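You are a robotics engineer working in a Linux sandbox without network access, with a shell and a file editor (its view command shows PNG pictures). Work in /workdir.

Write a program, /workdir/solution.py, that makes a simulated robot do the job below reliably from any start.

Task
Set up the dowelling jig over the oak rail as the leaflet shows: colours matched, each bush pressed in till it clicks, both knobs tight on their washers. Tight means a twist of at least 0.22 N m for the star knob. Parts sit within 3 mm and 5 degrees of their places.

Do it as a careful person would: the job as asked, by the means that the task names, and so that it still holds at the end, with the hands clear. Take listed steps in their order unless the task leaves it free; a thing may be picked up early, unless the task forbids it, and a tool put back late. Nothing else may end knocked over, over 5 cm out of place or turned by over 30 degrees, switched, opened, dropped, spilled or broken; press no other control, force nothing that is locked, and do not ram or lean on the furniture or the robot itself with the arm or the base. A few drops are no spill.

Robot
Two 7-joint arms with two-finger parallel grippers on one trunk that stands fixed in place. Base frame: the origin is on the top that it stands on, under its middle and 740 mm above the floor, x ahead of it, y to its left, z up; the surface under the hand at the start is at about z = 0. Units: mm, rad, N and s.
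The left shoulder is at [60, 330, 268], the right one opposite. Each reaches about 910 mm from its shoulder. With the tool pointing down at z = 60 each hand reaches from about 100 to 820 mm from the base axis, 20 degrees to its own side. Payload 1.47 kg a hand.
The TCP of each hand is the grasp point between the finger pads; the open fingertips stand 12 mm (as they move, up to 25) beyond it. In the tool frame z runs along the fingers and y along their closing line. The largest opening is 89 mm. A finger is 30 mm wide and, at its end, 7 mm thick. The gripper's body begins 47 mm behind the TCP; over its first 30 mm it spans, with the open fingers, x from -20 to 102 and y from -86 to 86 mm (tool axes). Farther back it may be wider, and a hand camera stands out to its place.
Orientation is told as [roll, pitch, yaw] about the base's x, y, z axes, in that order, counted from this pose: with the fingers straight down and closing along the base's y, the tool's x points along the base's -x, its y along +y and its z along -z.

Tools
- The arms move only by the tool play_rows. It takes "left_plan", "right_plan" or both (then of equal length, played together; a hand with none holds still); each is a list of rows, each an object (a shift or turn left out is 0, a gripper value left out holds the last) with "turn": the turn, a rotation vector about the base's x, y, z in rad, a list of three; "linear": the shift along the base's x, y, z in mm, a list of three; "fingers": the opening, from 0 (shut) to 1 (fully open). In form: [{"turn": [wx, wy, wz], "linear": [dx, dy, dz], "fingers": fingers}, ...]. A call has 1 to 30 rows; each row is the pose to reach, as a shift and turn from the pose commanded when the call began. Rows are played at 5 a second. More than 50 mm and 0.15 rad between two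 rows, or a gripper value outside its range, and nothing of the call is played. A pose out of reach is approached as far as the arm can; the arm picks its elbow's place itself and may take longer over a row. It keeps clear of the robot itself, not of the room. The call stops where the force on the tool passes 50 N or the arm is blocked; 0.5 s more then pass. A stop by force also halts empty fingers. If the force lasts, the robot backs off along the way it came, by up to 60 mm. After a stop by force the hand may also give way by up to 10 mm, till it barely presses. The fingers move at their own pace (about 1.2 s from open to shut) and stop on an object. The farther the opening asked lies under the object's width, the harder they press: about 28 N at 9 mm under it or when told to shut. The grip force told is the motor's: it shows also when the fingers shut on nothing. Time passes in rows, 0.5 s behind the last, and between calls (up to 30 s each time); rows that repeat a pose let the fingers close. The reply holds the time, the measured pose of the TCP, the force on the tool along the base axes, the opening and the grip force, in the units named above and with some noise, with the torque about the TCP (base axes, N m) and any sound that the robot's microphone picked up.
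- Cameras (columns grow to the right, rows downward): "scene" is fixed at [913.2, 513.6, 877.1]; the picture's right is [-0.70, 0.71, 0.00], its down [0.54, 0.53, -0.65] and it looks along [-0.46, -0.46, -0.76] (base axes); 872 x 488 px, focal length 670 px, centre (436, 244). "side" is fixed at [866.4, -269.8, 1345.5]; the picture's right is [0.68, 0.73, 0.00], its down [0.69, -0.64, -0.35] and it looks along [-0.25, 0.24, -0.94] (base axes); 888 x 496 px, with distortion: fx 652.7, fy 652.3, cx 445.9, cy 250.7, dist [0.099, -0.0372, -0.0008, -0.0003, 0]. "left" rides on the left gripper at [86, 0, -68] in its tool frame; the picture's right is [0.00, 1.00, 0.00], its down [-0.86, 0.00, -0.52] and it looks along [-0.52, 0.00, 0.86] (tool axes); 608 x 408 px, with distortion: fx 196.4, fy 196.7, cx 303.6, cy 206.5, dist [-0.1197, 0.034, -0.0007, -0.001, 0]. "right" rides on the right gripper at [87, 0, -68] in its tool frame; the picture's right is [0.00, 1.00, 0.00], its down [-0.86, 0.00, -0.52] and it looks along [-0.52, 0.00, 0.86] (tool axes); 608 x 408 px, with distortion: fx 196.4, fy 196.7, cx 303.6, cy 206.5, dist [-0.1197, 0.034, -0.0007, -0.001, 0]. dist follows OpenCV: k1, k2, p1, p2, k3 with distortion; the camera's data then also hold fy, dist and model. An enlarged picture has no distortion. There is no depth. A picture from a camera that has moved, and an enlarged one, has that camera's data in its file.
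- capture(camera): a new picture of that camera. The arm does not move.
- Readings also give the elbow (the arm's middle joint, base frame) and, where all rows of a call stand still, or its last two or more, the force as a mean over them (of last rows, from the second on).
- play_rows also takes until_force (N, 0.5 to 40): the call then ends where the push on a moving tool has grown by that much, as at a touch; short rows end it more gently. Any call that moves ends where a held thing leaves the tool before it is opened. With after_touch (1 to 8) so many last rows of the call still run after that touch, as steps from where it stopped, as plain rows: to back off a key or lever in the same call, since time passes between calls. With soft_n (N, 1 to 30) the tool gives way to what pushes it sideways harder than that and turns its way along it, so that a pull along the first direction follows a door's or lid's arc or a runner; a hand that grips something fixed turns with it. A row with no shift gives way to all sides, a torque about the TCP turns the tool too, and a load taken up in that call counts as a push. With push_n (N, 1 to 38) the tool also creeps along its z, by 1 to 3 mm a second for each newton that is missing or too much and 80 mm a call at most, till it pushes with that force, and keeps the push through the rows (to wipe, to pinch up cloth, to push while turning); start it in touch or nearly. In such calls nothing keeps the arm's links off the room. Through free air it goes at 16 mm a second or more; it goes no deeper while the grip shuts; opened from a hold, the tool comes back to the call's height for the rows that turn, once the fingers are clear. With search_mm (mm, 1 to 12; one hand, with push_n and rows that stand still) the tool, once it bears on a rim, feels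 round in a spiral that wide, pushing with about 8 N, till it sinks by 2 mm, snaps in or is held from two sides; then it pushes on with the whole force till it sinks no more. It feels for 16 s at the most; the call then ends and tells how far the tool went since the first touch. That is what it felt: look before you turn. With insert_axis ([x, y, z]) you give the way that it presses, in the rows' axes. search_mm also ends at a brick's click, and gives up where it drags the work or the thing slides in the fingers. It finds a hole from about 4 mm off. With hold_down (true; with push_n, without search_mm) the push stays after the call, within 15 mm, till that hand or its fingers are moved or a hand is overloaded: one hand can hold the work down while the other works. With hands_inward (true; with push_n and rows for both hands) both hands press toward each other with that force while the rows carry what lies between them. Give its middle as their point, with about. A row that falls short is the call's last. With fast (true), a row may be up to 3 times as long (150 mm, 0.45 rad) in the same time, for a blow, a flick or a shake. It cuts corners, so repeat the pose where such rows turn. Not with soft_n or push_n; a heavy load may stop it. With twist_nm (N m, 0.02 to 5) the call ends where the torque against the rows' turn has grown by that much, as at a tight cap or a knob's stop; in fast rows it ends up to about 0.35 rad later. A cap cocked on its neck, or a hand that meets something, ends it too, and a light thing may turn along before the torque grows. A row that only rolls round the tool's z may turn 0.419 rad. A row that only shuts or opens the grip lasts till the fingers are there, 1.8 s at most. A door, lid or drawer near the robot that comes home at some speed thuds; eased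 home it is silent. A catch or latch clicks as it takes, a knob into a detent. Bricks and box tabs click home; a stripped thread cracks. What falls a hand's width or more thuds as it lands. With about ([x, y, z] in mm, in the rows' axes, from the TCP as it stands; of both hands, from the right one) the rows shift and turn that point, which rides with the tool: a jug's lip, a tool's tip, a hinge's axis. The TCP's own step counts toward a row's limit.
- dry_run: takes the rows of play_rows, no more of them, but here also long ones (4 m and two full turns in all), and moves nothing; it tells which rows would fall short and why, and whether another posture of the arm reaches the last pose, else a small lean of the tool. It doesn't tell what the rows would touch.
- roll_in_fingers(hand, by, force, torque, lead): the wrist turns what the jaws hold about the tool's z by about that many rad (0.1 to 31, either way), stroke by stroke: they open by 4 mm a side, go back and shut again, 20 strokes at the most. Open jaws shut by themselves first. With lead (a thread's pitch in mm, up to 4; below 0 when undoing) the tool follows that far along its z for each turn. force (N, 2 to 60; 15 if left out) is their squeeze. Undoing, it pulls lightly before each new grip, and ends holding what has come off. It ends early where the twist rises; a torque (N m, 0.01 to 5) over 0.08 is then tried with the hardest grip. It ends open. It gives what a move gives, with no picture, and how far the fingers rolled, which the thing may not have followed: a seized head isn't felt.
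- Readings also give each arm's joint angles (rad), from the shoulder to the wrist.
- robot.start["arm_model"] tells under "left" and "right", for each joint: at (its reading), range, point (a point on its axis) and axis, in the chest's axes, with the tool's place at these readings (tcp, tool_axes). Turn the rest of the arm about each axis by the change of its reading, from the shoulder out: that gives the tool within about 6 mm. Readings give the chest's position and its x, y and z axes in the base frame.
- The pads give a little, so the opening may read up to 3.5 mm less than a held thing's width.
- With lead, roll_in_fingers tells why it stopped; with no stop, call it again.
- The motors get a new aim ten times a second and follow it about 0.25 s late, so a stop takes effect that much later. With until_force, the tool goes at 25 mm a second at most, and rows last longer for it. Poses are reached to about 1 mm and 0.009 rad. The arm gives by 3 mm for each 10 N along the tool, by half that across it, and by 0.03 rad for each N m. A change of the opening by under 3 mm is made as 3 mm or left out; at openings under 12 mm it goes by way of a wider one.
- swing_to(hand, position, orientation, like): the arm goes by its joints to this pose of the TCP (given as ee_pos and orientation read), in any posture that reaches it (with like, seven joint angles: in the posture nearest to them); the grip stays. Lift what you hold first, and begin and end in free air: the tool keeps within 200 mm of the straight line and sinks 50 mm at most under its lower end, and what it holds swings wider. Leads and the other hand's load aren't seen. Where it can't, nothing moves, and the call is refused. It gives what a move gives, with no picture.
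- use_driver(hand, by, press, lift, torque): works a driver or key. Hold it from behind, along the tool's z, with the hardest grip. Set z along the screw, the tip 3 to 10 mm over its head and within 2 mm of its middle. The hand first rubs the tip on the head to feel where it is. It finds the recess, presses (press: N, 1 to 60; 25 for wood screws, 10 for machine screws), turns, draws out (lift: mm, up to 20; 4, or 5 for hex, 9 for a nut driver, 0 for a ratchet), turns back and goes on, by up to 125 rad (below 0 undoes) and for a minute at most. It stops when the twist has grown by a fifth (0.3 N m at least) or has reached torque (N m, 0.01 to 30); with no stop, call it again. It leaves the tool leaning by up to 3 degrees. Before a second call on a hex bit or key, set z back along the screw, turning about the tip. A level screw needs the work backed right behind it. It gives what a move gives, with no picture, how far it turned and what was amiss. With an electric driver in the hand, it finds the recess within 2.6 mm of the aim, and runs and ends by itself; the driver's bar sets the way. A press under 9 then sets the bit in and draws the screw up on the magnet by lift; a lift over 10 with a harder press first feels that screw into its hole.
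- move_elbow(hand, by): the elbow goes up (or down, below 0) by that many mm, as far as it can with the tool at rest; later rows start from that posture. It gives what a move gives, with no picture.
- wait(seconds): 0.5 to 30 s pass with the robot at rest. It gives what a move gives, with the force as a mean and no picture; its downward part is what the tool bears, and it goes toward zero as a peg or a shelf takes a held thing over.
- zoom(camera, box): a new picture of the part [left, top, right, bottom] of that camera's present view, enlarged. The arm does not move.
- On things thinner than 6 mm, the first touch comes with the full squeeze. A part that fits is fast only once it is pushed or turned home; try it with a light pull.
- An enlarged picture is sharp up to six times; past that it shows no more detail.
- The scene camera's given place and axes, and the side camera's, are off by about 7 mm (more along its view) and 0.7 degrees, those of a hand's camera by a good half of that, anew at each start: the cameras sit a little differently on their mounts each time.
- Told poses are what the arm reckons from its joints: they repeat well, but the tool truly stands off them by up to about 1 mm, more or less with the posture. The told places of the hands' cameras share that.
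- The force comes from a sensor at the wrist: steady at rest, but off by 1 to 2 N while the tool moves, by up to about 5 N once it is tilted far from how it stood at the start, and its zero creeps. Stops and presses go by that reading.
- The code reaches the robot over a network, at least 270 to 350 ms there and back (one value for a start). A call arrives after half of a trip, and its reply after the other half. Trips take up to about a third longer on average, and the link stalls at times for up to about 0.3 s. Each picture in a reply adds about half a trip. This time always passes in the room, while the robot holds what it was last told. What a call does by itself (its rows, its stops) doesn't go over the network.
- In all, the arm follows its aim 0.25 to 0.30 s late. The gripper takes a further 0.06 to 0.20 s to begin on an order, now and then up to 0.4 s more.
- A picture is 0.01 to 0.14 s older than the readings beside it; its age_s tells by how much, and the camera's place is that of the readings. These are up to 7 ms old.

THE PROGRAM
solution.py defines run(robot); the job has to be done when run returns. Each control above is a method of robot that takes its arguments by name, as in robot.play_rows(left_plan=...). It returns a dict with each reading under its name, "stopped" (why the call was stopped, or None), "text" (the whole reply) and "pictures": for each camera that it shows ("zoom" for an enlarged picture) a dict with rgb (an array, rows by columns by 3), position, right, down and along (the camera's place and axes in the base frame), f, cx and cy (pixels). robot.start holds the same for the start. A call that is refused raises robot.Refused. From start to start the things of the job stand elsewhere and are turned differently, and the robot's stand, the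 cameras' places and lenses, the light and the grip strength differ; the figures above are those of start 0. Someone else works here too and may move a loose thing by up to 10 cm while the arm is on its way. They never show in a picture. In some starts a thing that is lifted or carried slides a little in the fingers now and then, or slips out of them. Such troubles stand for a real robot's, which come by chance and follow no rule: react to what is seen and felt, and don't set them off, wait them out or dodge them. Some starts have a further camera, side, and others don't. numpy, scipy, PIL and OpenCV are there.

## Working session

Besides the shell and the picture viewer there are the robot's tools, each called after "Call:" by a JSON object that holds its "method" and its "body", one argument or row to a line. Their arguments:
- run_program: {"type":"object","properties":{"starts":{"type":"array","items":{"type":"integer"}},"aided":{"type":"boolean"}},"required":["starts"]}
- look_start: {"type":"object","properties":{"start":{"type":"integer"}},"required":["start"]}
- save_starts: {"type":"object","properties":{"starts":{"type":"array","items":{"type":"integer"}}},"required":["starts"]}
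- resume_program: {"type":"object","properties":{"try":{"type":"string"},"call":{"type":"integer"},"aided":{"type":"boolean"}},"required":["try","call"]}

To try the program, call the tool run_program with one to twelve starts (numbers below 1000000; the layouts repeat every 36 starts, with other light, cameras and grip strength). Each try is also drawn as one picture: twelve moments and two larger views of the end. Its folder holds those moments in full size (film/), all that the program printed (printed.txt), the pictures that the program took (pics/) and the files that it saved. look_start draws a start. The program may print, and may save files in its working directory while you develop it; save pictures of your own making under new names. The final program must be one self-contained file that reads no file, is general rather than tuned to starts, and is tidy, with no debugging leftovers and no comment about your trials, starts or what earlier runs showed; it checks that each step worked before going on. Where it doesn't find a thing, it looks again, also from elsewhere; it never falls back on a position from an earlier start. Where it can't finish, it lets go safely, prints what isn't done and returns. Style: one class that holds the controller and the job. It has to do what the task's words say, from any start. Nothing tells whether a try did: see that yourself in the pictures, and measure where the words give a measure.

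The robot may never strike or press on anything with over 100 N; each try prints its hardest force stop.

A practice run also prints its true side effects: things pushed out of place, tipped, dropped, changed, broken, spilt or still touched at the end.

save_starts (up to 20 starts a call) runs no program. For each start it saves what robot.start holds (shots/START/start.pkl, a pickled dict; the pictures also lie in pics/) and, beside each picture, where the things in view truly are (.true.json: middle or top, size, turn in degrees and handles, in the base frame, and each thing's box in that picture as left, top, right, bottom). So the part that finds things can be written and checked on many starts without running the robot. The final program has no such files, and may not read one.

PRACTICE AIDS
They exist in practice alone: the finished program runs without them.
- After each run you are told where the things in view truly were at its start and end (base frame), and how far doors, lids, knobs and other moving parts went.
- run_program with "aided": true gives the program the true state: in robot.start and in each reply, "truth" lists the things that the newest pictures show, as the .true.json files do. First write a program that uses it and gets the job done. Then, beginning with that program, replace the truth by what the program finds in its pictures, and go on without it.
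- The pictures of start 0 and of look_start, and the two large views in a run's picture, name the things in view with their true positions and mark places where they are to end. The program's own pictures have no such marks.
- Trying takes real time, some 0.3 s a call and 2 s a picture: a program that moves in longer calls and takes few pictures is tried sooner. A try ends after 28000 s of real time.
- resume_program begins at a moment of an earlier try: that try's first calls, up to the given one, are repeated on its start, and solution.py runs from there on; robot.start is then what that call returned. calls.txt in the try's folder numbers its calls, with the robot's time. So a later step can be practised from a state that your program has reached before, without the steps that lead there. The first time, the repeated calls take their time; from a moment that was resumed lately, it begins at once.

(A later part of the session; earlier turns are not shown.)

```bash
cd /workdir; sed -n 345,392p dev/p1_geom.py; cat dev/p3_motion.py
```

```text
        where = hit & free & (paints == paint)
        scores.append(likeness(paint, rgb[where]).mean())
        weights.append(np.sqrt(where.sum()))
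    fill = np.average(scores, weights=weights) if scores else 0.0
    if solids[0]["round"] and (free & ~hit).any():
        fill /= 1 + likeness(solids[0]["paint"], rgb[free & ~hit]).sum() / (hit & free).sum()
    _, _, shift, support = match(view, solids, others, 0.6)
    fit = (support * np.exp(-(shift / (0.6 + view["doubt"])) ** 2)).mean() if len(shift) else 0.0
    return float(np.sqrt(fill * fit)), share


def in_line(view, solids, others):
    """Those of the other solids that may show in front of the given ones or behind them."""
    if not others:
        return []
    eye, corners = view["T"][:3, 3], corners_of(solids)
    sight = unit(corners.mean(0) - eye)
    cone = np.arccos((unit(corners - eye) @ sight).min()) + 0.08
    offsets = np.array([s["T"][:3, 3] for s in others]) - eye
    radii = np.linalg.norm([s["half"] for s in others], axis=1) / np.linalg.norm(offsets, axis=1)
    near = (radii > 1) | (np.arccos(unit(offsets) @ sight) < cone + np.arcsin(np.minimum(radii, 1)))
    return list(itertools.compress(others, near))


def fit(model, start, views, scene, spread, reaches, axes=np.eye(3)):
    """Move a model onto its edges in the views; returns its pose and how well they then show it.

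    `spread` tells how far the start may be off: three shifts along and three turns about `axes`.
    """
    frame = np.kron(np.eye(2), axes)
    prior, T = frame @ np.diag(1 / np.square(spread)) @ frame.T, start
    others = [in_line(view, placed(model, T), scene + view["own"] + view["robot"]) for view in views]
    for reach in reaches:
        solids, centre = placed(model, T), T[:3, 3]
        rows = [equations(view, solids, hiding, reach, centre) for view, hiding in zip(views, others)]
        J, misfit = np.vstack([r[0] for r in rows]), np.concatenate([r[1] for r in rows])
        gone = np.r_[centre - start[:3, 3], turn_vector(T[:3, :3] @ start[:3, :3].T)]
        step = np.linalg.solve(J.T @ J + prior, J.T @ misfit - prior @ gone)
        T = pose(centre + step[:3], turn(step[3:]) @ T[:3, :3])
    scores, shares = np.array([resemblance(view, placed(model, T), hiding)
                               for view, hiding in zip(views, others)]).T
    return T, float(scores @ shares / max(shares.sum(), 0.25))


# -------------------------------------------------------------- bench maps

CELL = 4.0
GRID = np.stack(np.meshgrid(np.arange(-40, 1040, CELL), np.arange(-720, 720, CELL), indexing="ij"), -1)


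class JigSetter:
    """The controller of both arms and the job that they do."""

    def __init__(self, robot):
        self.robot = robot
        self.state = dict(robot.start)
        self.random = np.random.default_rng(0)
        self.arms = {hand: self.read_arm(hand) for hand in HANDS}
        self.rest = {hand: self.rest_posture(hand) for hand in HANDS}
        self.mount = {hand: np.eye(4) for hand in HANDS}
        self.lens = {hand: self.read_lens(hand) for hand in HANDS}
        self.calibrated = set()
        self.active = None                  # the hand that is not at rest
        self.things = {}                    # name -> pose, for all that lies loose
        self.held = dict.fromkeys(HANDS)    # (name, pose in the tool frame) of what a hand holds
        self.done = []                      # the parts that are in their places
        self.bench = None                   # map of the bench top
        self.bare = None                    # map of where nothing lies on it
        self.surveys = 0
        self.clicks = 0
        self.faults = {}                    # name -> what is amiss with a part in its place

    # ------------------------------------------------------------ readings

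    def call(self, control, **arguments):
        reply = getattr(self.robot, control)(**arguments)
        self.state.update({key: value for key, value in reply.items() if key != "pictures"})
        self.clicks += any(sound in str(reply.get("heard")) for sound in ("snap", "click"))
        return reply

    def tool(self, hand):
        R = Rotation.from_euler("xyz", self.state[f"{hand}_orientation"]).as_matrix()
        return pose(self.state[f"{hand}_ee_pos"], R @ DOWN)

    def joints(self, hand):
        return np.array(self.state[f"{hand}_joint angles"], float)

    def opening(self, hand):
        return float(self.state[f"{hand}_opening"])

    def force(self, hand):
        return np.array(self.state[f"{hand}_force"], float)

    # ---------------------------------------------------------- kinematics

    def read_arm(self, hand):
        """An arm's joint twists, and balls that cover its links, at its first readings."""
        model = self.state["arm_model"][hand]
        chest = pose(self.state["chest position"], np.array(self.state["chest axes"]).T)
        points, axes = apply(chest, model["point"]), np.array(model["axis"]) @ chest[:3, :3].T
        twists = np.zeros((7, 4, 4))
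        for twist, point, axis in zip(twists, points, unit(axes)):
            twist[:3, :3] = np.cross(np.eye(3), axis)
            twist[:3, 3] = np.cross(point, axis)
        tool = chest @ pose(model["tcp"], Rotation.from_matrix(np.array(model["tool_axes"]).T).as_matrix())
        shoulder, elbow, wrist = points[0], points[3], points[4]
        side = -np.sign(shoulder[1])
        upper, fore = unit(points[2] - shoulder), axes[4] * np.sign(axes[4] @ (wrist - elbow))
        balls = [(0, shoulder - z * Z, 63) for z in (0, 60, 120, 180, 240)]
        balls += [(2, shoulder + along * upper + side * out * axes[1], 57)
                  for along, out in ((0, 60), (70, 55), (130, 15), (190, 0), (250, 0))]
        balls += [(3, elbow + out * axes[3], 57) for out in (-55, 0, 55)]
        balls += [(4, wrist - back * fore, 55) for back in (320, 250)]
        balls += [(5, wrist - back * fore - side * out * axes[5], 47)
                  for back, out in ((175, 15), (115, 45), (55, 58), (0, 58), (0, 0))]
        balls += [(6, (wrist + apply(tool, -230 * Z)) / 2, 47)]
        link, centres, radii = (np.array(column) for column in zip(*balls))
        low, high = np.array(model["range"]).T + [[0.1], [-0.1]]
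        low[3] = max(low[3], STRETCHED_ELBOW)
        return dict(at=np.array(model["at"]), low=low, high=high, twists=twists, points=points, axes=axes,
                    tool=tool, link=link, centres=np.c_[centres, np.ones(len(centres))], radii=radii)

    def links(self, hand, Q):
        """The displacement of the base and of each link, for each posture in Q."""
        arm = self.arms[hand]
        a = (Q - arm["at"])[..., None, None]
        turns = np.eye(4) + np.sin(a) * arm["twists"] + (1 - np.cos(a)) * (arm["twists"] @ arm["twists"])
        chain = [np.broadcast_to(np.eye(4), (len(Q), 4, 4))]
        for j in range(7):
            chain.append(chain[-1] @ turns[:, j])
        return np.stack(chain, 1)

    def tools(self, hand, Q):
        return self.links(hand, Q)[:, 7] @ self.arms[hand]["tool"]

    def balls(self, hand, links):
        arm = self.arms[hand]
        return (links[:, arm["link"], :3] @ arm["centres"][..., None])[..., 0]

    def solve(self, hand, targets, seeds):
        """Postures near the seeds that reach the target poses, and which of them do."""
        arm, Q, rounds = self.arms[hand], np.array(seeds, float), 26
        for i in range(rounds + 1):
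            links = self.links(hand, Q)
            tool = links[:, 7] @ arm["tool"]
            error = np.c_[(targets[:, :3, 3] - tool[:, :3, 3]) / 300,
                          turn_vector(targets[:, :3, :3] @ tool[:, :3, :3].transpose(0, 2, 1))]
            if i == rounds:
                break
            axes = (links[:, :7, :3, :3] @ arm["axes"][..., None])[..., 0]
            points = (links[:, :7, :3, :3] @ arm["points"][..., None])[..., 0] + links[:, :7, :3, 3]
            J = np.concatenate([np.cross(axes, tool[:, None, :3, 3] - points) / 300, axes], 2)
            pull = np.zeros_like(Q)
            if i < rounds - 6:
                pull[:, 2] = 0.5 * (seeds[:, 2] - Q[:, 2])
            rest = error - (pull[:, None] @ J)[:, 0]
            damping = (0.02 if i < rounds - 10 else 0.001) * np.eye(6)
            step = pull + (J @ np.linalg.solve(J.transpose(0, 2, 1) @ J + damping, rest[..., None]))[..., 0]
            Q += step / np.maximum(1, np.abs(step[:, :6]).max(1, keepdims=True) / 0.5)
            Q[:, :6] = np.clip(Q[:, :6], arm["low"][:6], arm["high"][:6])
        Q[:, 6] = wrapped(Q[:, 6])
        return Q, (np.linalg.norm(error, axis=1) < 0.004) & (np.abs(Q[:, 6]) < arm["high"][6])

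    def seeds(self, hand, targets, swivel=0.0, roll=0.0):
        """Rough elbow-up postures for the target poses."""
        arm = self.arms[hand]
        wrist = targets[:, :3, 3] - 250 * targets[:, :3, 2] - arm["points"][0]
        far = np.clip(np.linalg.norm(wrist, axis=1), 200, 680)
        Q = np.zeros((len(targets), 7))
        Q[:, 0] = np.arctan2(wrist[:, 1], wrist[:, 0]) * np.sign(arm["axes"][0][2])
        Q[:, 1], Q[:, 2], Q[:, 3], Q[:, 4] = far / 350 - 1.2, swivel, 3.5 - far / 290, roll
        Q[:, 5] = (np.pi - Q[:, 3] - Q[:, 1]) * (1 if abs(roll) < 2 else -1)
        twist = turn_vector(self.tools(hand, Q)[:, :3, :3].transpose(0, 2, 1) @ targets[:, :3, :3])[:, 2]
        Q[:, 6] = twist * np.sign(arm["axes"][6] @ arm["tool"][:3, 2])
        return Q

    def rest_posture(self, hand):
        shoulder = self.arms[hand]["points"][0]
        R = turn(np.sign(shoulder[1]) * 0.95 * Z)
        target = pose(shoulder * (1, 1, 0) + R @ (290, 0, 370), R @ DOWN)[None]
        seed = self.seeds(hand, target)
        posture = self.solve(hand, target, seed)[0][0]
        posture[6] = 0.0
        return posture

    # ---------------------------------------------------------- collisions

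    def model(self, name):
        """The solids of a thing; the bed's include those of the parts that are in their places."""
        extra = [s for part in self.done for s in placed(MODELS[kind(part)], home(part))] if name == "bed" else []
        return MODELS[kind(name)] + extra

    def scene(self, skip=None):
        """The solids of the trunk and of all known things."""
        things = [placed(self.model(name), T) for name, T in self.things.items() if name != skip]
        return TRUNK + [s for solids in things for s in solids if s["half"].min() > 0.2]

    def load(self, hand):
        """The solids of what a hand holds, in its tool frame."""
        return placed(self.model(self.held[hand][0]), self.held[hand][1])[:2] if self.held[hand] else []

    def robot_solids(self, hand, posture, opening):
        links = self.links(hand, posture[None])
        balls = [ball(c, r) for c, r in zip(self.balls(hand, links)[0], self.arms[hand]["radii"])]
        return balls + placed(hand_model(opening) + self.load(hand), links[0, 7] @ self.arms[hand]["tool"])

    def columns(self):
        """The solids of the arms' fixed bases."""
        return [cylinder(None, 64, (0, 300), self.arms[hand]["points"][0][:2]) for hand in HANDS]

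    def obstacles(self, hand, skip=None, resting=True):
        """What a hand has to keep clear of, with the other arm at rest or as it stands now."""
        other = HANDS[hand == "left"]
        arm = self.robot_solids(other, self.rest[other] if resting else self.joints(other), 89)
        return self.scene(skip) + [dict(s, margin=10) for s in arm]

    def room(self, hand, Q, obstacles, points, margins):
        """The room that an arm and the given points of its tool have in each posture."""
        arm, links = self.arms[hand], self.links(hand, Q)
        tools, balls, link = links[:, 7] @ arm["tool"], self.balls(hand, links), arm["link"]
        floor = 0.0 if "leaflet" in self.things else TALLEST
        at = points @ tools[:, :3, :3].transpose(0, 2, 1) + tools[:, None, :3, 3]
        room = np.minimum(clearance(at, margins, obstacles, floor),
                          clearance(balls[:, link > 2], arm["radii"][link > 2] + 12, obstacles))
        room = np.minimum(room, np.minimum(tools[:, 0, 3] - 30, 600 - tools[:, 2, 3]))
        for own, radii, against in ((at, margins * 0 + 8, link < 5),
                                    (balls[:, link > 4], arm["radii"][link > 4], link < 3)):
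            gaps = np.linalg.norm(own[:, :, None] - balls[:, None, against], axis=-1)
            room = np.minimum(room, (gaps - radii[:, None] - arm["radii"][against]).min((1, 2)))
        return room

    def swept_points(self, opening, load=None):
        """The points of a hand on its way, with those of what it carries."""
        points, margins = hand_points(round(opening), False)
        if load:
            solids = placed(MODELS[kind(load[0])], load[1])
            extra = np.vstack([surface(s, 25) for s in solids[:2] if s["half"].min() > 0.2])
            points, margins = np.vstack([points, extra]), np.r_[margins, np.full(len(extra), 12)]
        return points, margins

    def postures(self, hand, targets, obstacles, opening, load=None, below=None):
        """The best free posture for each target pose and its cost, infinite where there is none.

        `below` holds the poses to which the hand then has to go on in a straight line.
        """
        arm, count = self.arms[hand], len(targets)
        now = self.joints(hand) if hand == self.active else self.rest[hand]
        seeds = [np.tile(now, (count, 1))] if hand == self.active else []
        seeds += [self.seeds(hand, targets, swivel, roll)
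                  for swivel, roll in ((0, 0), (0.6, -1.2), (-0.6, 1.2), (0.3, 2.5), (-0.3, -2.5))]
        Q, good = self.solve(hand, np.tile(targets, (len(seeds), 1, 1)), np.vstack(seeds))
        index = np.flatnonzero(good)
        cost = np.full(len(Q), np.inf)
        if len(index):
            P = Q[index]
            room = self.room(hand, P, obstacles, *self.swept_points(opening, load))
            ends = P
            if below is not None:
                ends, reached = self.solve(hand, below[index % count], P)
                points, margins = hand_points(round(opening), False)
                body = points[:, 2] < -45
                room = np.minimum(room, self.room(hand, ends, obstacles, points[body], margins[body] * 0))
                room[~reached | (np.abs(ends - P).max(1) > 0.7)] = -99
            slack = np.minimum(np.minimum(P, ends) - arm["low"], arm["high"] - np.maximum(P, ends))
            cost[index] = (0.12 * np.abs((P - now) * JOINT_WEIGHTS).sum(1) + 0.25 * np.abs(P[:, 2])
                           + 0.1 * np.abs(P[:, 4]) + 0.6 * ramp(slack, 0.35, 0).sum(1) + 0.02 * (20 - room))
            cost[index[room < -4]] = np.inf
        best = cost.reshape(len(seeds), count).argmin(0) * count + np.arange(count)
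        return Q[best], cost[best]

    # -------------------------------------------------------------- motion

    def route(self, hand, goal, obstacles):
        """Postures that lead from the present one to the goal through free air."""
        arm, start = self.arms[hand], self.joints(hand)
        swept = self.swept_points(self.opening(hand), self.held[hand])
        ends = np.array([start, goal])
        least = min(0.0, self.room(hand, ends, obstacles, *swept).min()) - 2

        def free(a, b):
            steps = int(np.abs((b - a) * JOINT_WEIGHTS).sum() / 0.07) + 3
            return self.room(hand, np.linspace(a, b, steps), obstacles, *swept).min() >= least

        if free(start, goal):
            return [goal]
        seeds = np.repeat(ends, 6, 0)
        raised = self.tools(hand, seeds)
        raised[:, 2, 3] += np.tile((50, 110, 190, 110, 200, 290), 2)
        inward = (arm["points"][0] - raised[:, :3, 3])[:, :2]
        raised[:, :2, 3] += (inward - 330 * unit(inward)) * np.tile((0, 0, 0, 0.6, 0.6, 1), 2)[:, None]
        raised = self.solve(hand, raised, seeds)[0]
        for spread in (0.25, 0.6):
            share = self.random.uniform(size=(50, 1))
            extra = raised[self.random.integers(6, size=50)] * share
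            extra += raised[self.random.integers(6, 12, size=50)] * (1 - share)
            extra[10:] += self.random.normal(0, spread, (40, 7))
            extra = np.clip(np.vstack([raised, extra]), arm["low"], arm["high"])
            nodes = np.vstack([ends, extra[self.room(hand, extra, obstacles, *swept) >= least + 2]])
            lengths = np.linalg.norm((nodes[:, None] - nodes) * JOINT_WEIGHTS, axis=-1) + 0.3
            checked = set()
            while len(checked) < 250:
                before = dijkstra(lengths, indices=0, return_predecessors=True)[1]
                if before[1] < 0:
                    break
                path = [1]
                while path[-1] != 0:
                    path.append(before[path[-1]])
                for a, b in zip(path, path[1:]):
                    if (a, b) not in checked:
                        checked.add((a, b))
                        if not free(nodes[a], nodes[b]):
                            lengths[a, b] = lengths[b, a] = 0
                            break
                else:
                    return list(nodes[path[-2::-1]])
        raise RuntimeError(f"no free way for the {hand} arm")

    def swing(self, hand, posture, target=None):
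        """Go to a posture by the joints, in legs so short that the tool keeps near a straight line."""
        line = np.linspace(self.joints(hand), posture, 13)
        tools = self.tools(hand, line)
        p = tools[:, :3, 3]
        stray = np.linalg.norm(np.cross(p - p[0], unit(p[-1] - p[0])), axis=1).max()
        if stray > 140 or p[:, 2].min() < min(p[0, 2], p[-1, 2]) - 30:
            self.swing(hand, line[6])
            return self.swing(hand, posture, target)
        target = tools[-1] if target is None else target
        try:
            reply = self.call("swing_to", hand=hand, position=target[:3, 3].tolist(), like=posture.tolist(),
                              orientation=Rotation.from_matrix(target[:3, :3] @ DOWN).as_euler("xyz").tolist())
        except self.robot.Refused as refusal:
            raise RuntimeError(f"the {hand} arm can't swing there ({refusal})") from None
        if np.linalg.norm(self.tool(hand)[:3, 3] - target[:3, 3]) > 12:
            raise RuntimeError(f"the {hand} arm stopped short ({reply['stopped']})")

    def park(self, hand):
        if np.abs(self.joints(hand) - self.rest[hand]).max() > 0.25:
            for posture in self.route(hand, self.rest[hand], self.obstacles(hand, resting=False)):
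                self.swing(hand, posture)

    def travel(self, hand, posture, target):
        """Bring a hand to a pose through free air, with the other one out of its way."""
        if hand != self.active:
            self.park(HANDS[hand == "left"])
            self.active = hand
        route = self.route(hand, posture, self.obstacles(hand, resting=False))
        for via in route[:-1]:
            self.swing(hand, via)
        self.swing(hand, posture, target)

    def play(self, hand, rows, **options):
        return self.call("play_rows", **{f"{hand}_plan": rows}, **options)

    def slide(self, hand, target, step=12.0, **options):
        """Move the tool straight to a pose, by at most `step` mm a row."""
        now = self.tool(hand)
        shift, spin = target[:3, 3] - now[:3, 3], turn_vector(target[:3, :3] @ now[:3, :3].T)
        count = int(np.clip(np.ceil(max(np.linalg.norm(shift) / step, np.linalg.norm(spin) / 0.07)), 1, 30))
        rows = [{"linear": (shift * s).tolist(), "turn": (spin * s).tolist()}
                for s in np.arange(1, count + 1) / count]
        return self.play(hand, rows, **options)

    def set_fingers(self, hand, opening):
        self.play(hand, [{"fingers": float(np.clip(opening / FULL_OPENING, 0, 1))}])

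    def rise(self, hand, height):
        """Lift the tool straight up, drawing it in if the arm would be too stretched."""
        target = self.tool(hand)
        target[2, 3] = max(target[2, 3], height)
        inward = unit((self.arms[hand]["points"][0] - target[:3, 3]) * (1, 1, 0))
        tries = np.array([shifted(target, inward * d) for d in (0, 20, 40, 70)])
        good = self.solve(hand, tries, np.tile(self.joints(hand), (4, 1)))[1]
        if target[2, 3] > self.tool(hand)[2, 3] + 2:
            self.slide(hand, tries[good.argmax()], 25)
```

```bash
cd /workdir; cat dev/p4_seeing.py dev/p5_planning.py
```

```text
    # -------------------------------------------------------------- seeing

    @staticmethod
    def optics(picture):
        axes = Rotation.from_matrix(np.c_[picture["right"], picture["down"], picture["along"]]).as_matrix()
        return dict(told=pose(picture["position"], axes), dist=picture.get("dist"),
                    f=np.array([picture["f"], picture.get("fy", picture["f"])]),
                    centre=np.array([picture["cx"], picture["cy"]]) - 0.5)

    def read_lens(self, hand):
        """A hand camera's optics, its place on the tool, and the gains that give the bench its colour."""
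        pictures = self.state.get("pictures", {})
        picture = pictures.get(hand) or self.call("capture", camera=hand)["pictures"][hand]
        rgb = picture["rgb"].reshape(-1, 3).astype(np.float32)
        green = (rgb[:, 1] > 1.12 * rgb[:, 0]) & (rgb[:, 1] > 1.05 * rgb[:, 2]) & (rgb[:, 1] > 40)
        lens = self.optics(picture)
        return dict(lens, on_tool=inverse(self.tool(hand)) @ lens["told"], size=picture["rgb"].shape[1::-1],
                    gain=np.float32([0.77, 1, 0.885]) / np.median(rgb[green] if green.any() else rgb, 0))

    def look(self, hand, low, high):
        """An enlarged picture of a box of the camera's view, with all that is needed to measure in it."""
        size = np.array(self.lens[hand]["size"])
        half = np.clip(((np.array(high) - low) / size).max(), 0.17, 1) * size / 2
        middle = np.clip((np.array(high) + low) / 2, half, size - half)
        box = np.r_[middle - half, middle + half].round().astype(int).tolist()
        picture = self.call("zoom", camera=hand, box=box)["pictures"]["zoom"]
        view, other = self.optics(picture), HANDS[hand == "left"]
        own = [s for s in placed(hand_model(self.opening(hand)), self.tool(hand)) if not s.get("lens")]
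        return dict(view, T=view["told"] @ self.mount[hand], hand=hand, tool=self.tool(hand),
                    rgb=cv2.GaussianBlur(picture["rgb"] * self.lens[hand]["gain"], (0, 0), 0.7),
                    doubt=0.3 if hand in self.calibrated else 2.0,
                    own=own + placed(self.load(hand), self.tool(hand)), fingers=own,
                    robot=self.columns() + self.robot_solids(other, self.joints(other), self.opening(other)))

    def close_up(self, hand, corners, pad):
        """A picture of what lies between the corners and up to `pad` mm round them."""
        lens = self.lens[hand]
        eye = self.tool(hand) @ lens["on_tool"] @ self.mount[hand]
        uv = project(dict(lens, T=eye), corners)
        pad *= lens["f"] / max((corners.mean(0) - eye[:3, 3]) @ eye[:3, 2], 20)
        return self.look(hand, np.clip(uv.min(0) - pad, 0, lens["size"]), np.clip(uv.max(0) + pad, 0, lens["size"]))

    def overview(self, attempt):
        """Pictures of the whole bench from high above, from other places at each attempt."""
        views = []
        for hand in HANDS:
            self.rise(hand, TALLEST + 70)
        for hand, side in zip(HANDS, (1, -1)):
            for x, y in ((280, 220), (560, 360), (680, 90)):
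                spot = np.array([x + 50 * (attempt % 2), side * (y + 70 * ((attempt + 1) % 3 - 1)), 400])
                targets = np.array([pose(spot - back * X, turn(yaw * Z) @ turn(0.15 * Y) @ DOWN)
                                    for back in (0, 50) for yaw in (0, 0.3, -0.3)])
                Q, cost = self.postures(hand, targets, self.obstacles(hand), FULL_OPENING, self.held[hand])
                best = np.argmin(cost + np.arange(len(cost)))
                if np.isfinite(cost[best]):
                    self.travel(hand, Q[best], targets[best])
                    size = np.array(self.lens[hand]["size"])
                    views += [self.look(hand, size * (u, v), size * (u + 0.5, v + 0.5))
                              for u in (0.03, 0.47) for v in (0, 0.35)]
        return views

    def vantages(self, point, far, count, hands=HANDS):
        """Take a hand's camera to places from which it sees a point from different sides; yields the hand."""
        tours = []
        for hand in hands:
            eye = self.lens[hand]["on_tool"] @ self.mount[hand]
            choices = list(itertools.product(np.arange(12) * np.pi / 6, (-0.4, -0.1, 0.2, 0.8), (1, 1.45)))
            turns = [turn(yaw * Z) @ turn(tilt * Y) @ DOWN for yaw, tilt, _ in choices]
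            ranges = far * np.array(choices)[:, 2]
            targets = np.array([pose(point - R @ apply(eye, d * unit(Z - 0.12 * Y)), R) for R, d in zip(turns, ranges)])
            obstacles = self.obstacles(hand)
            cost = self.postures(hand, targets, obstacles, self.opening(hand), self.held[hand])[1]
            cost += 2.5 * ranges / far + 4 * bool(self.held[hand])
            sights = unit((targets @ eye)[:, :3, 3] - point)
            cost += 3 * ramp(np.arccos(sights[:, 2]), 0.55, 1.1) + 9 * (targets[:, 2, 3] < 105)
            for s in obstacles + self.columns():
                if s["corners"][:, 2].max() > 90:
                    cost[trace(s, point, sights, 12) < ranges] += 6
            chosen, total = [], 0.0 if hand == self.active else 1.5
            for _ in range(count):
                best = cost.argmin()
                chosen, total = chosen + [targets[best]], total + cost[best]
                cost += 5 * ramp(np.arccos(np.clip(sights @ sights[best], -1, 1)), 0.75, 0.1)
            tours.append((total, hand, chosen))
        total, hand, chosen = min(tours, key=lambda tour: tour[0])
        if not np.isfinite(total):
            raise RuntimeError("no camera can get a close look")
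        for target in chosen:
            Q, cost = self.postures(hand, target[None], self.obstacles(hand), self.opening(hand), self.held[hand])
            if np.isfinite(cost[0]):
                self.travel(hand, Q[0], target)
                yield hand

    def calibrate(self, hand):
        """Find how the camera really sits on the hand, from its views of the fingers and of the bed."""
        bed, shots = self.things["bed"], []
        self.set_fingers(hand, 40)
        for _ in self.vantages(apply(bed, PLATE_TOP * Z), 290, 3, [hand]):
            fingers = placed(hand_model(self.opening(hand))[:8], self.tool(hand))
            shots.append((self.close_up(hand, corners_of([s for s in fingers if s["paint"]]), 8), fingers))
            shots.append((self.close_up(hand, corners_of(MODELS["bed"], bed), 20), None))
        prior, gone = np.diag(1 / np.square([12, 12, 0.4, 0.001, 0.001, 0.05] + [3.5] * 3 + [0.006] * 3)), np.zeros(12)
        for reach in (7, 6, 5, 4, 3, 2.2, 1.5, 1, 0.7, 0.5, 0.4, 0.4):
            normal, pull = prior.copy(), -prior @ gone
            for view, fingers in shots:
                view.update(T=view["told"] @ self.mount[hand], doubt=0.2 if fingers else 0.6)
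                R, eye, solids = view["T"][:3, :3], view["T"][:3, 3], fingers or placed(MODELS["bed"], bed)
                others = [] if fingers else in_line(view, solids, view["own"] + view["robot"] + self.scene("bed"))
                J, misfit = equations(view, solids, others, reach * (0.7 if fingers else 1), eye)
                of_bed = np.c_[J[:, :3], J[:, 3:] + np.cross(eye - bed[:3, 3], J[:, :3])] * (fingers is None)
                J = np.c_[of_bed, -J[:, :3] @ R, -J[:, 3:] @ R]
                normal, pull = normal + J.T @ J, pull + J.T @ misfit
            step = np.linalg.solve(normal, pull)
            bed, gone = pose(bed[:3, 3] + step[:3], turn(step[3:6]) @ bed[:3, :3]), gone + step
            self.mount[hand] = self.mount[hand] @ pose(step[6:9], turn(step[9:]))
        self.calibrated.add(hand)
        self.things["bed"] = level(bed)

    # ------------------------------------------------------------- finding

    def paint_maps(self, views):
        """A function that gives the bench's map of a paint, less what the known things account for."""
        leaflet = placed(MODELS["leaflet"][:1], self.things["leaflet"]) if "leaflet" in self.things else []
        for view in views:
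            view["T"] = view["told"] @ self.mount[view["hand"]]
            view["sight"] = sight_map(view, view["own"] + view["robot"] + TRUNK + leaflet)

        def maps(paint, height):
            image = paint_map(views, paint, height)
            for name, T in self.things.items():
                for s in placed(self.model(name), T):
                    if name == "leaflet" or s["paint"] in (paint, *RIVALS.get(paint, ())):
                        blank(image, s, 4 + 0.4 * abs(s["corners"][:, 2].max() - height) * (name != "leaflet"))
            return image

        return maps

    def map_bench(self, views):
        """Where the bench top is bare, and how far it extends."""
        self.bare = (self.paint_maps(views)("green", 0) > 0.5).astype(np.uint8)
        _, labels, stats, _ = cv2.connectedComponentsWithStats(
            cv2.morphologyEx(self.bare, cv2.MORPH_OPEN, np.ones((5, 5))))
        top = np.isin(labels, 1 + np.flatnonzero(stats[1:, cv2.CC_STAT_AREA] > 1500)).astype(np.uint8)
        if not top.any():
            raise RuntimeError("the bench top isn't seen")
        self.bench = cv2.fillConvexPoly(top, cv2.convexHull(cv2.findNonZero(top)), 1)
        for s in TRUNK + self.columns():
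            blank(self.bench, s, 16)

    def missing(self):
        """The parts whose whereabouts aren't known."""
        known = [*self.things, *self.done, *(load[0] for load in self.held.values() if load)]
        return [name for name in PARTS if name not in known]

    def find_large(self, name, views):
        """Find one of the large things in the overview; tells whether it is there."""
        model, loose = self.model(name), name in ("rail", "bar")
        self.things.pop(name, None)
        heights = {"rail": [16], "bar": [6, 22]}.get(name, [0])
        seen = sightings(model, heights, self.paint_maps(views), self.bench, 3)
        starts = [T for score, T in seen if score > max(0.3, 0.8 * seen[0][0])]
        if name == "board":
            starts = [T @ pose(R=turn(k * np.pi / 2 * Z)) for T in starts[:1] for k in range(4)]
        spread = (12, 12, 6, 0.2, 0.2, 0.1) if loose else (12, 12, 0.5, 0.001, 0.001, 0.1)
        fits = [fit(model, T, views, self.scene(), spread, WIDE[:-2]) for T in starts]
        T, score = max(fits, key=lambda f: f[1], default=(None, 0))
        if score > 0.25:
            self.things[name] = T
        return name in self.things

    def find_round(self, spots):
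        """Look at (kinds, point) spots from close by, and tell which part is there and how it lies."""
        found = []
        while spots:
            near = [np.linalg.norm(p - spots[0][1]) < 150 for _, p in spots]
            group, spots = [s for s, n in zip(spots, near) if n], [s for s, n in zip(spots, near) if not n]
            shots = [[self.close_up(hand, p[None], 38) for _, p in group]
                     for hand in self.vantages(np.mean([p for _, p in group], 0), 260, 2)]
            for (kinds, p), pair in zip(group, zip(*shots)):
                fits = [(*fit_round(MODELS[k], p, pair, self.scene()), k) for k in kinds]
                found.append(max(fits, key=lambda f: f[1]))
        for T, score, k in sorted(found, key=lambda f: -f[1]):
            free = [name for name in self.missing() if kind(name) == k]
            taken = [self.things[name][:3, 3] for name in self.things if is_round(name)]
            if free and score > 0.45 and all(np.linalg.norm(p - T[:3, 3]) > 9 for p in taken):
                self.things[free[0]] = T

    def spot_round(self, views, extra):
        """Where the overview shows something like the round parts that are still missing."""
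        missing, spots = [kind(name) for name in self.missing()], []
        for kinds in (["red"], ["blue"], ["yellow", "washer"], ["knob"]):
            wanted = sum(k in kinds for k in missing)
            if wanted:
                seen = sightings(MODELS[kinds[-1]], (4, 16, 28), self.paint_maps(views), self.bench, wanted + extra)
                spots += [(kinds, T[:3, 3]) for _, T in seen]
        return spots

    def survey(self):
        """Find everything anew."""
        self.surveys += 1
        views = self.overview(self.surveys - 1)
        before, self.things = self.things, {}
        self.map_bench(views)
        if not (self.find_large("leaflet", views) and self.find_large("bed", views)):
            self.things = before
            raise RuntimeError("the bed or the leaflet isn't found")
        for hand in sorted(set(HANDS) - self.calibrated, key=lambda hand: hand != self.active):
            self.calibrate(hand)
        for view in views:
            view["doubt"] = 0.8
        for name in ("leaflet", "board", "rail", "bar", "tray"):
            if (name not in PARTS or name in self.missing()) and not self.find_large(name, views) and name == "leaflet":
                raise RuntimeError("the leaflet isn't found")
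        self.find_round(self.spot_round(views, 0))
        self.find_round(self.spot_round(views, 2) + [([kind(name)], before[name][:3, 3]) for name in self.missing()
                                                     if is_round(name) and name in before])

    def examine(self, name):
        """Measure a part anew from two sides, near where it should be."""
        guess, model, scene = self.things[name], self.model(name), self.scene(name)
        far, pad, corners = (220, 42, guess[None, :3, 3]) if is_round(name) else (270, 25, corners_of(model, guess))
        views = [self.close_up(hand, corners, pad) for hand in self.vantages(guess[:3, 3], far, 2)]
        starts = spun(guess, 18)[:3] if kind(name) == "knob" else [guess]
        fits = [fit(model, start, views, scene, (6, 6, 5, 0.15, 0.15, 0.2), reaches)
                for start in starts for reaches in (NARROW, WIDE)]
        if is_round(name) and max(score for _, score in fits) < 0.75:
            fits.append(fit_round(model, guess[:3, 3], views, scene))
        self.things[name], score = max(fits, key=lambda f: f[1])
        if score < 0.45:
            raise RuntimeError(f"the {name} isn't where it was")

    def glance(self, hand, name, spread):
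        """Measure a thing anew in one picture from where the hand is; tells whether it is still about there."""
        before, model = self.things[name], self.model(name)
        view = self.close_up(hand, corners_of(model, before), 14)
        T, score = fit(model, before, [view], self.scene(name), spread, NARROW)
        if score < 0.5 or np.linalg.norm(T[:3, 3] - before[:3, 3]) > 5:
            return False
        self.things[name] = level(T) if name == "bed" else T
        return True

    def measure_held(self, hand):
        """Find how the part really sits between the fingers."""
        (name, expected), tool, scene = self.held[hand], self.tool(hand), self.scene()
        model, axes = self.model(name), tool[:3, :3]
        view = self.close_up(hand, corners_of(model, tool @ expected), 12)
        views = [dict(view, own=view["fingers"])]
        spread = (4, 0.25, 4, 0.012, 0.15, 0.03 if is_round(name) else 0.008)
        fits = [fit(model, tool @ expected, views, scene, spread, NARROW[skip:], axes) for skip in (3, 0)]
        if max(score for _, score in fits) < 0.7:
            starts = [tool @ pose(shift) @ pose(expected[:3, 3], turn(lean * Y) @ expected[:3, :3])
                      for shift in (-7 * X, 7 * X, 6 * Z) for lean in ((-0.4, 0, 0.4) if is_round(name) else (0,))]
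            fits += [fit(model, start, views, scene, spread, WIDE, axes) for start in starts]
        T, score = max(fits, key=lambda f: f[1] + 0.02 * (f is fits[0]))
        if score < 0.35:
            raise RuntimeError(f"the {name} isn't seen in the fingers")
        self.held[hand] = name, inverse(tool) @ T

    # ------------------------------------------------------------ planning

    def homes(self, name):
        """The poses in which a part is let go over its place."""
        T = self.things["bed"] @ shifted(home(name), LET_GO[kind(name)] * Z)
        return spun(T, 24 if is_round(name) else SYMMETRY[name])

    def in_place(self, name, T):
        """Whether a part at this pose has been put into the named place."""
        off = inverse(self.things["bed"] @ home(name)) @ T
        upright = abs(off[2, 2]) if kind(name) in ("rail", "washer") else off[2, 2]
        aligned = is_round(name) or abs(wrapped(heading(off[:3, 0]), 2 * np.pi / SYMMETRY[name])) < 0.06
        return (aligned and np.linalg.norm(off[:2, 3]) < 4 and -5 < off[2, 3] < PUT_IN[kind(name)]
                and upright > np.cos(0.25 if is_round(name) else 0.08))

    def resting_places(self, name, lying):
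        """Poses in which a part can be put down on the bare bench, turned like any of `lying` but for their heading."""
        free, model = self.bare * self.bench, MODELS[kind(name)]
        for s in self.scene(name):
            blank(free, s, 2)
        room = CELL * cv2.distanceTransform(np.pad(free, 1), cv2.DIST_L2, 5)[1:-1, 1:-1]
        awkward = [np.abs(np.linalg.norm(GRID - self.arms[hand]["points"][0][:2], axis=-1) - 470) / 150
                   for hand in HANDS]
        tight = np.where(room > 40, 3 * ramp(room, 130, 40) + 2 * ramp(GRID[..., 0], 260, 60), np.inf)
        spots = []
        for cost in (np.maximum(*awkward), *awkward) * 3:
            cell = np.unravel_index(np.argmin(cost + tight), cost.shape)
            if np.isfinite(tight[cell]):
                spots.append(GRID[cell])
                tight[np.linalg.norm(GRID - GRID[cell], axis=-1) < 70] = np.inf
        poses = []
        for yaw, R in itertools.product(np.arange(12) * np.pi / 6, lying):
            T = pose(R=turn(yaw * Z) @ R)
            for spot in spots:
                place = shifted(T, (*spot, -lowest(model, T)))
                ends = apply(place, np.linspace(-1, 1, 9)[:, None] * model[0]["half"][0] * X)
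                if sample(room, (ends[None, :, 1::-1] - GRID[0, 0, ::-1]) / CELL).min() > 32:
                    poses.append(place)
        return np.array(poses).reshape(-1, 4, 4)

    def hand_cost(self, name, tools, openings, give=0.0):
        """How tight and how tilted the hand is at each pose; infinite where it can't come straight down to it."""
        tilt = np.arccos(np.clip(-tools[:, 2, 2], -1, 1))
        room, scene = np.where(tilt < STEEPEST + 0.1 * give, 20.0, -99), self.scene(name)
        for opening, lift in [(o, 0) for o in openings] + [(max(openings), 12), (max(openings), 30)]:
            points, margins = hand_points(round(opening), True)
            for chunk in np.array_split(np.flatnonzero(room >= -give), len(tools) // 40 + 1):
                if len(chunk):
                    at = points @ tools[chunk, :3, :3].transpose(0, 2, 1) + tools[chunk, None, :3, 3] + lift * Z
                    room[chunk] = np.minimum(room[chunk], clearance(at, margins, scene))
        return np.where(room >= -give, 1.2 * tilt ** 2 + 0.6 * ramp(room, 5, -2), np.inf)

    def arm_cost(self, hand, name, tools, cost, opening, load=None):
        """Add the cost of an arm's posture over each tool pose; returns the postures and the sums."""
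        Q, total = np.zeros((len(tools), 7)), np.full(len(tools), np.inf)
        near = np.linalg.norm(tools[:, :3, 3] - self.arms[hand]["points"][0], axis=1) < 950
        index = np.flatnonzero(np.isfinite(cost) & near)
        if len(index):
            hovers = np.array([shifted(tool, HOVER * Z) for tool in tools[index]])
            Q[index], extra = self.postures(hand, hovers, self.obstacles(hand, name), opening, load, tools[index])
            total[index] = cost[index] + extra
        return Q, total

    def transfers(self, name, start, goals, final):
        """Ways to carry a part from a pose to one of the goals in one grip, the best first."""
        part, options, found = kind(name), [], 0
        if not is_round(name) or part == "knob":
            starts = spun(start, SYMMETRY[part])
        else:
            starts = spun(start @ pose(R=turn(heading(start[2, :2]) * Z)), 24)
        if part == "washer":
            starts = np.vstack([starts, starts @ pose(R=turn(np.pi * X))])
        for cost, lean, width, holds in grips(part):
            if found == 4 or (final and lean > LEAN_AT_HOME[part]):
                continue
            failures = 0
            for (hold_cost, grip), gap in itertools.product(holds, (13, 7)):
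                picks, places = starts @ grip, goals @ grip
                if failures == 2 or max(picks[:, 2, 2].min(), places[:, 2, 2].min()) > -np.cos(STEEPEST):
                    break
                at_pick = self.hand_cost(name, picks, (width, width + gap))
                if not np.isfinite(at_pick).any():
                    continue
                at_place = self.hand_cost(name, places, (width, width + 7))
                if not np.isfinite(at_place).any():
                    continue
                count, load = len(options), (name, inverse(grip))
                for hand in HANDS:
                    Q, taking = self.arm_cost(hand, name, picks, at_pick, width + gap, load)
                    i = taking.argmin()
                    if np.isfinite(taking[i]):
                        putting = self.arm_cost(hand, name, places, at_place, width, load)[1]
                        total = cost + hold_cost + 0.5 * (gap < 10) + taking[i] + putting + 0.4 * (hand != self.active)
                        options += [dict(cost=total[k], hand=hand, part=starts[i], grip=grip, posture=Q[i], width=width,
                                         gap=gap, goal=goals[k], final=final) for k in np.flatnonzero(np.isfinite(total))]
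                if len(options) > count:
                    found += 1
                    break
                failures += 1
        return sorted(options, key=lambda option: option["cost"])

    def next_move(self, name, start, stops):
        """The first move that takes a part home by way of so many stops on the bench, or None."""
        if stops == 0:
            return next(iter(self.transfers(name, start, self.homes(name), True)), None)
        for tilt in (0, np.pi / 2) if is_round(name) and (stops > 1 or name in COLOURS) else (0,):
            spins = (0, np.pi, -np.pi / 6, 5 * np.pi / 6)[:(4 if kind(name) == "knob" else 2) if tilt else 1]
            goals, tried = self.resting_places(name, [turn(tilt * Y) @ turn(spin * Z) for spin in spins]), []
            for option in self.transfers(name, start, goals, False) if len(goals) else []:
                spot = option["goal"][:2, 3]
                if sum(np.linalg.norm(spot - other) < 1 for other in tried) < 1 + bool(tilt) and len(tried) < 8:
                    tried.append(spot)
                    if self.next_move(name, option["goal"], stops - 1):
                        return option
        return None

    def plan(self, name):
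        for stops in range(3 if is_round(name) else 2):
            move = self.next_move(name, self.things[name], stops)
            if move:
                return move
        raise RuntimeError(f"no grip on the {name} is found")

    def strokes(self, name):
        """The best way to turn a knob: the hand, its posture above, its pose at a stroke's start, the stroke."""
        knob, options = self.things[name], []
        grip = pose(knob[:3, 3] + (finger_tip(KNOB_FLATS) - 7) * Z, turn(heading(knob[:3, 0]) * Z) @ DOWN)
        tools = spun(grip, 24)
        free = self.hand_cost(name, tools, (KNOB_FLATS, KNOB_CLEAR), 2)
        points, margins = hand_points(round(KNOB_CLEAR), False)
        body = points[:, 2] < -45
        for hand in HANDS:
            arm, obstacles = self.arms[hand], self.obstacles(hand, name)
            roll = np.sign(arm["axes"][6] @ arm["tool"][:3, 2]) * np.pi / 12 * np.eye(7)[6]
            above, cost = self.arm_cost(hand, name, tools[::4], free[::4], KNOB_CLEAR)
            for start, posture in enumerate(self.solve(hand, tools[::4], above)[0]):
                for steps in (12, 8, 4) if np.isfinite(cost[start]) else ():
                    Q = posture + np.arange(steps + 1)[:, None] * roll
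                    room = self.room(hand, Q, obstacles, points[body], 0.4 * margins[body]).min()
                    if room > -4 and abs(Q[-1, 6]) < arm["high"][6]:
                        total = (cost[start] + np.roll(free, -4 * start)[:steps + 1].max() + 12 / steps
                                 + ramp(room, 15, -4) + 0.6 * (hand != self.active))
                        options.append((total, hand, above[start], tools[4 * start], steps * np.pi / 12))
        total, *best = min(options, key=lambda option: option[0], default=[np.inf])
        if not np.isfinite(total):
            raise RuntimeError(f"no hand has room to turn the {name}")
        return best
```

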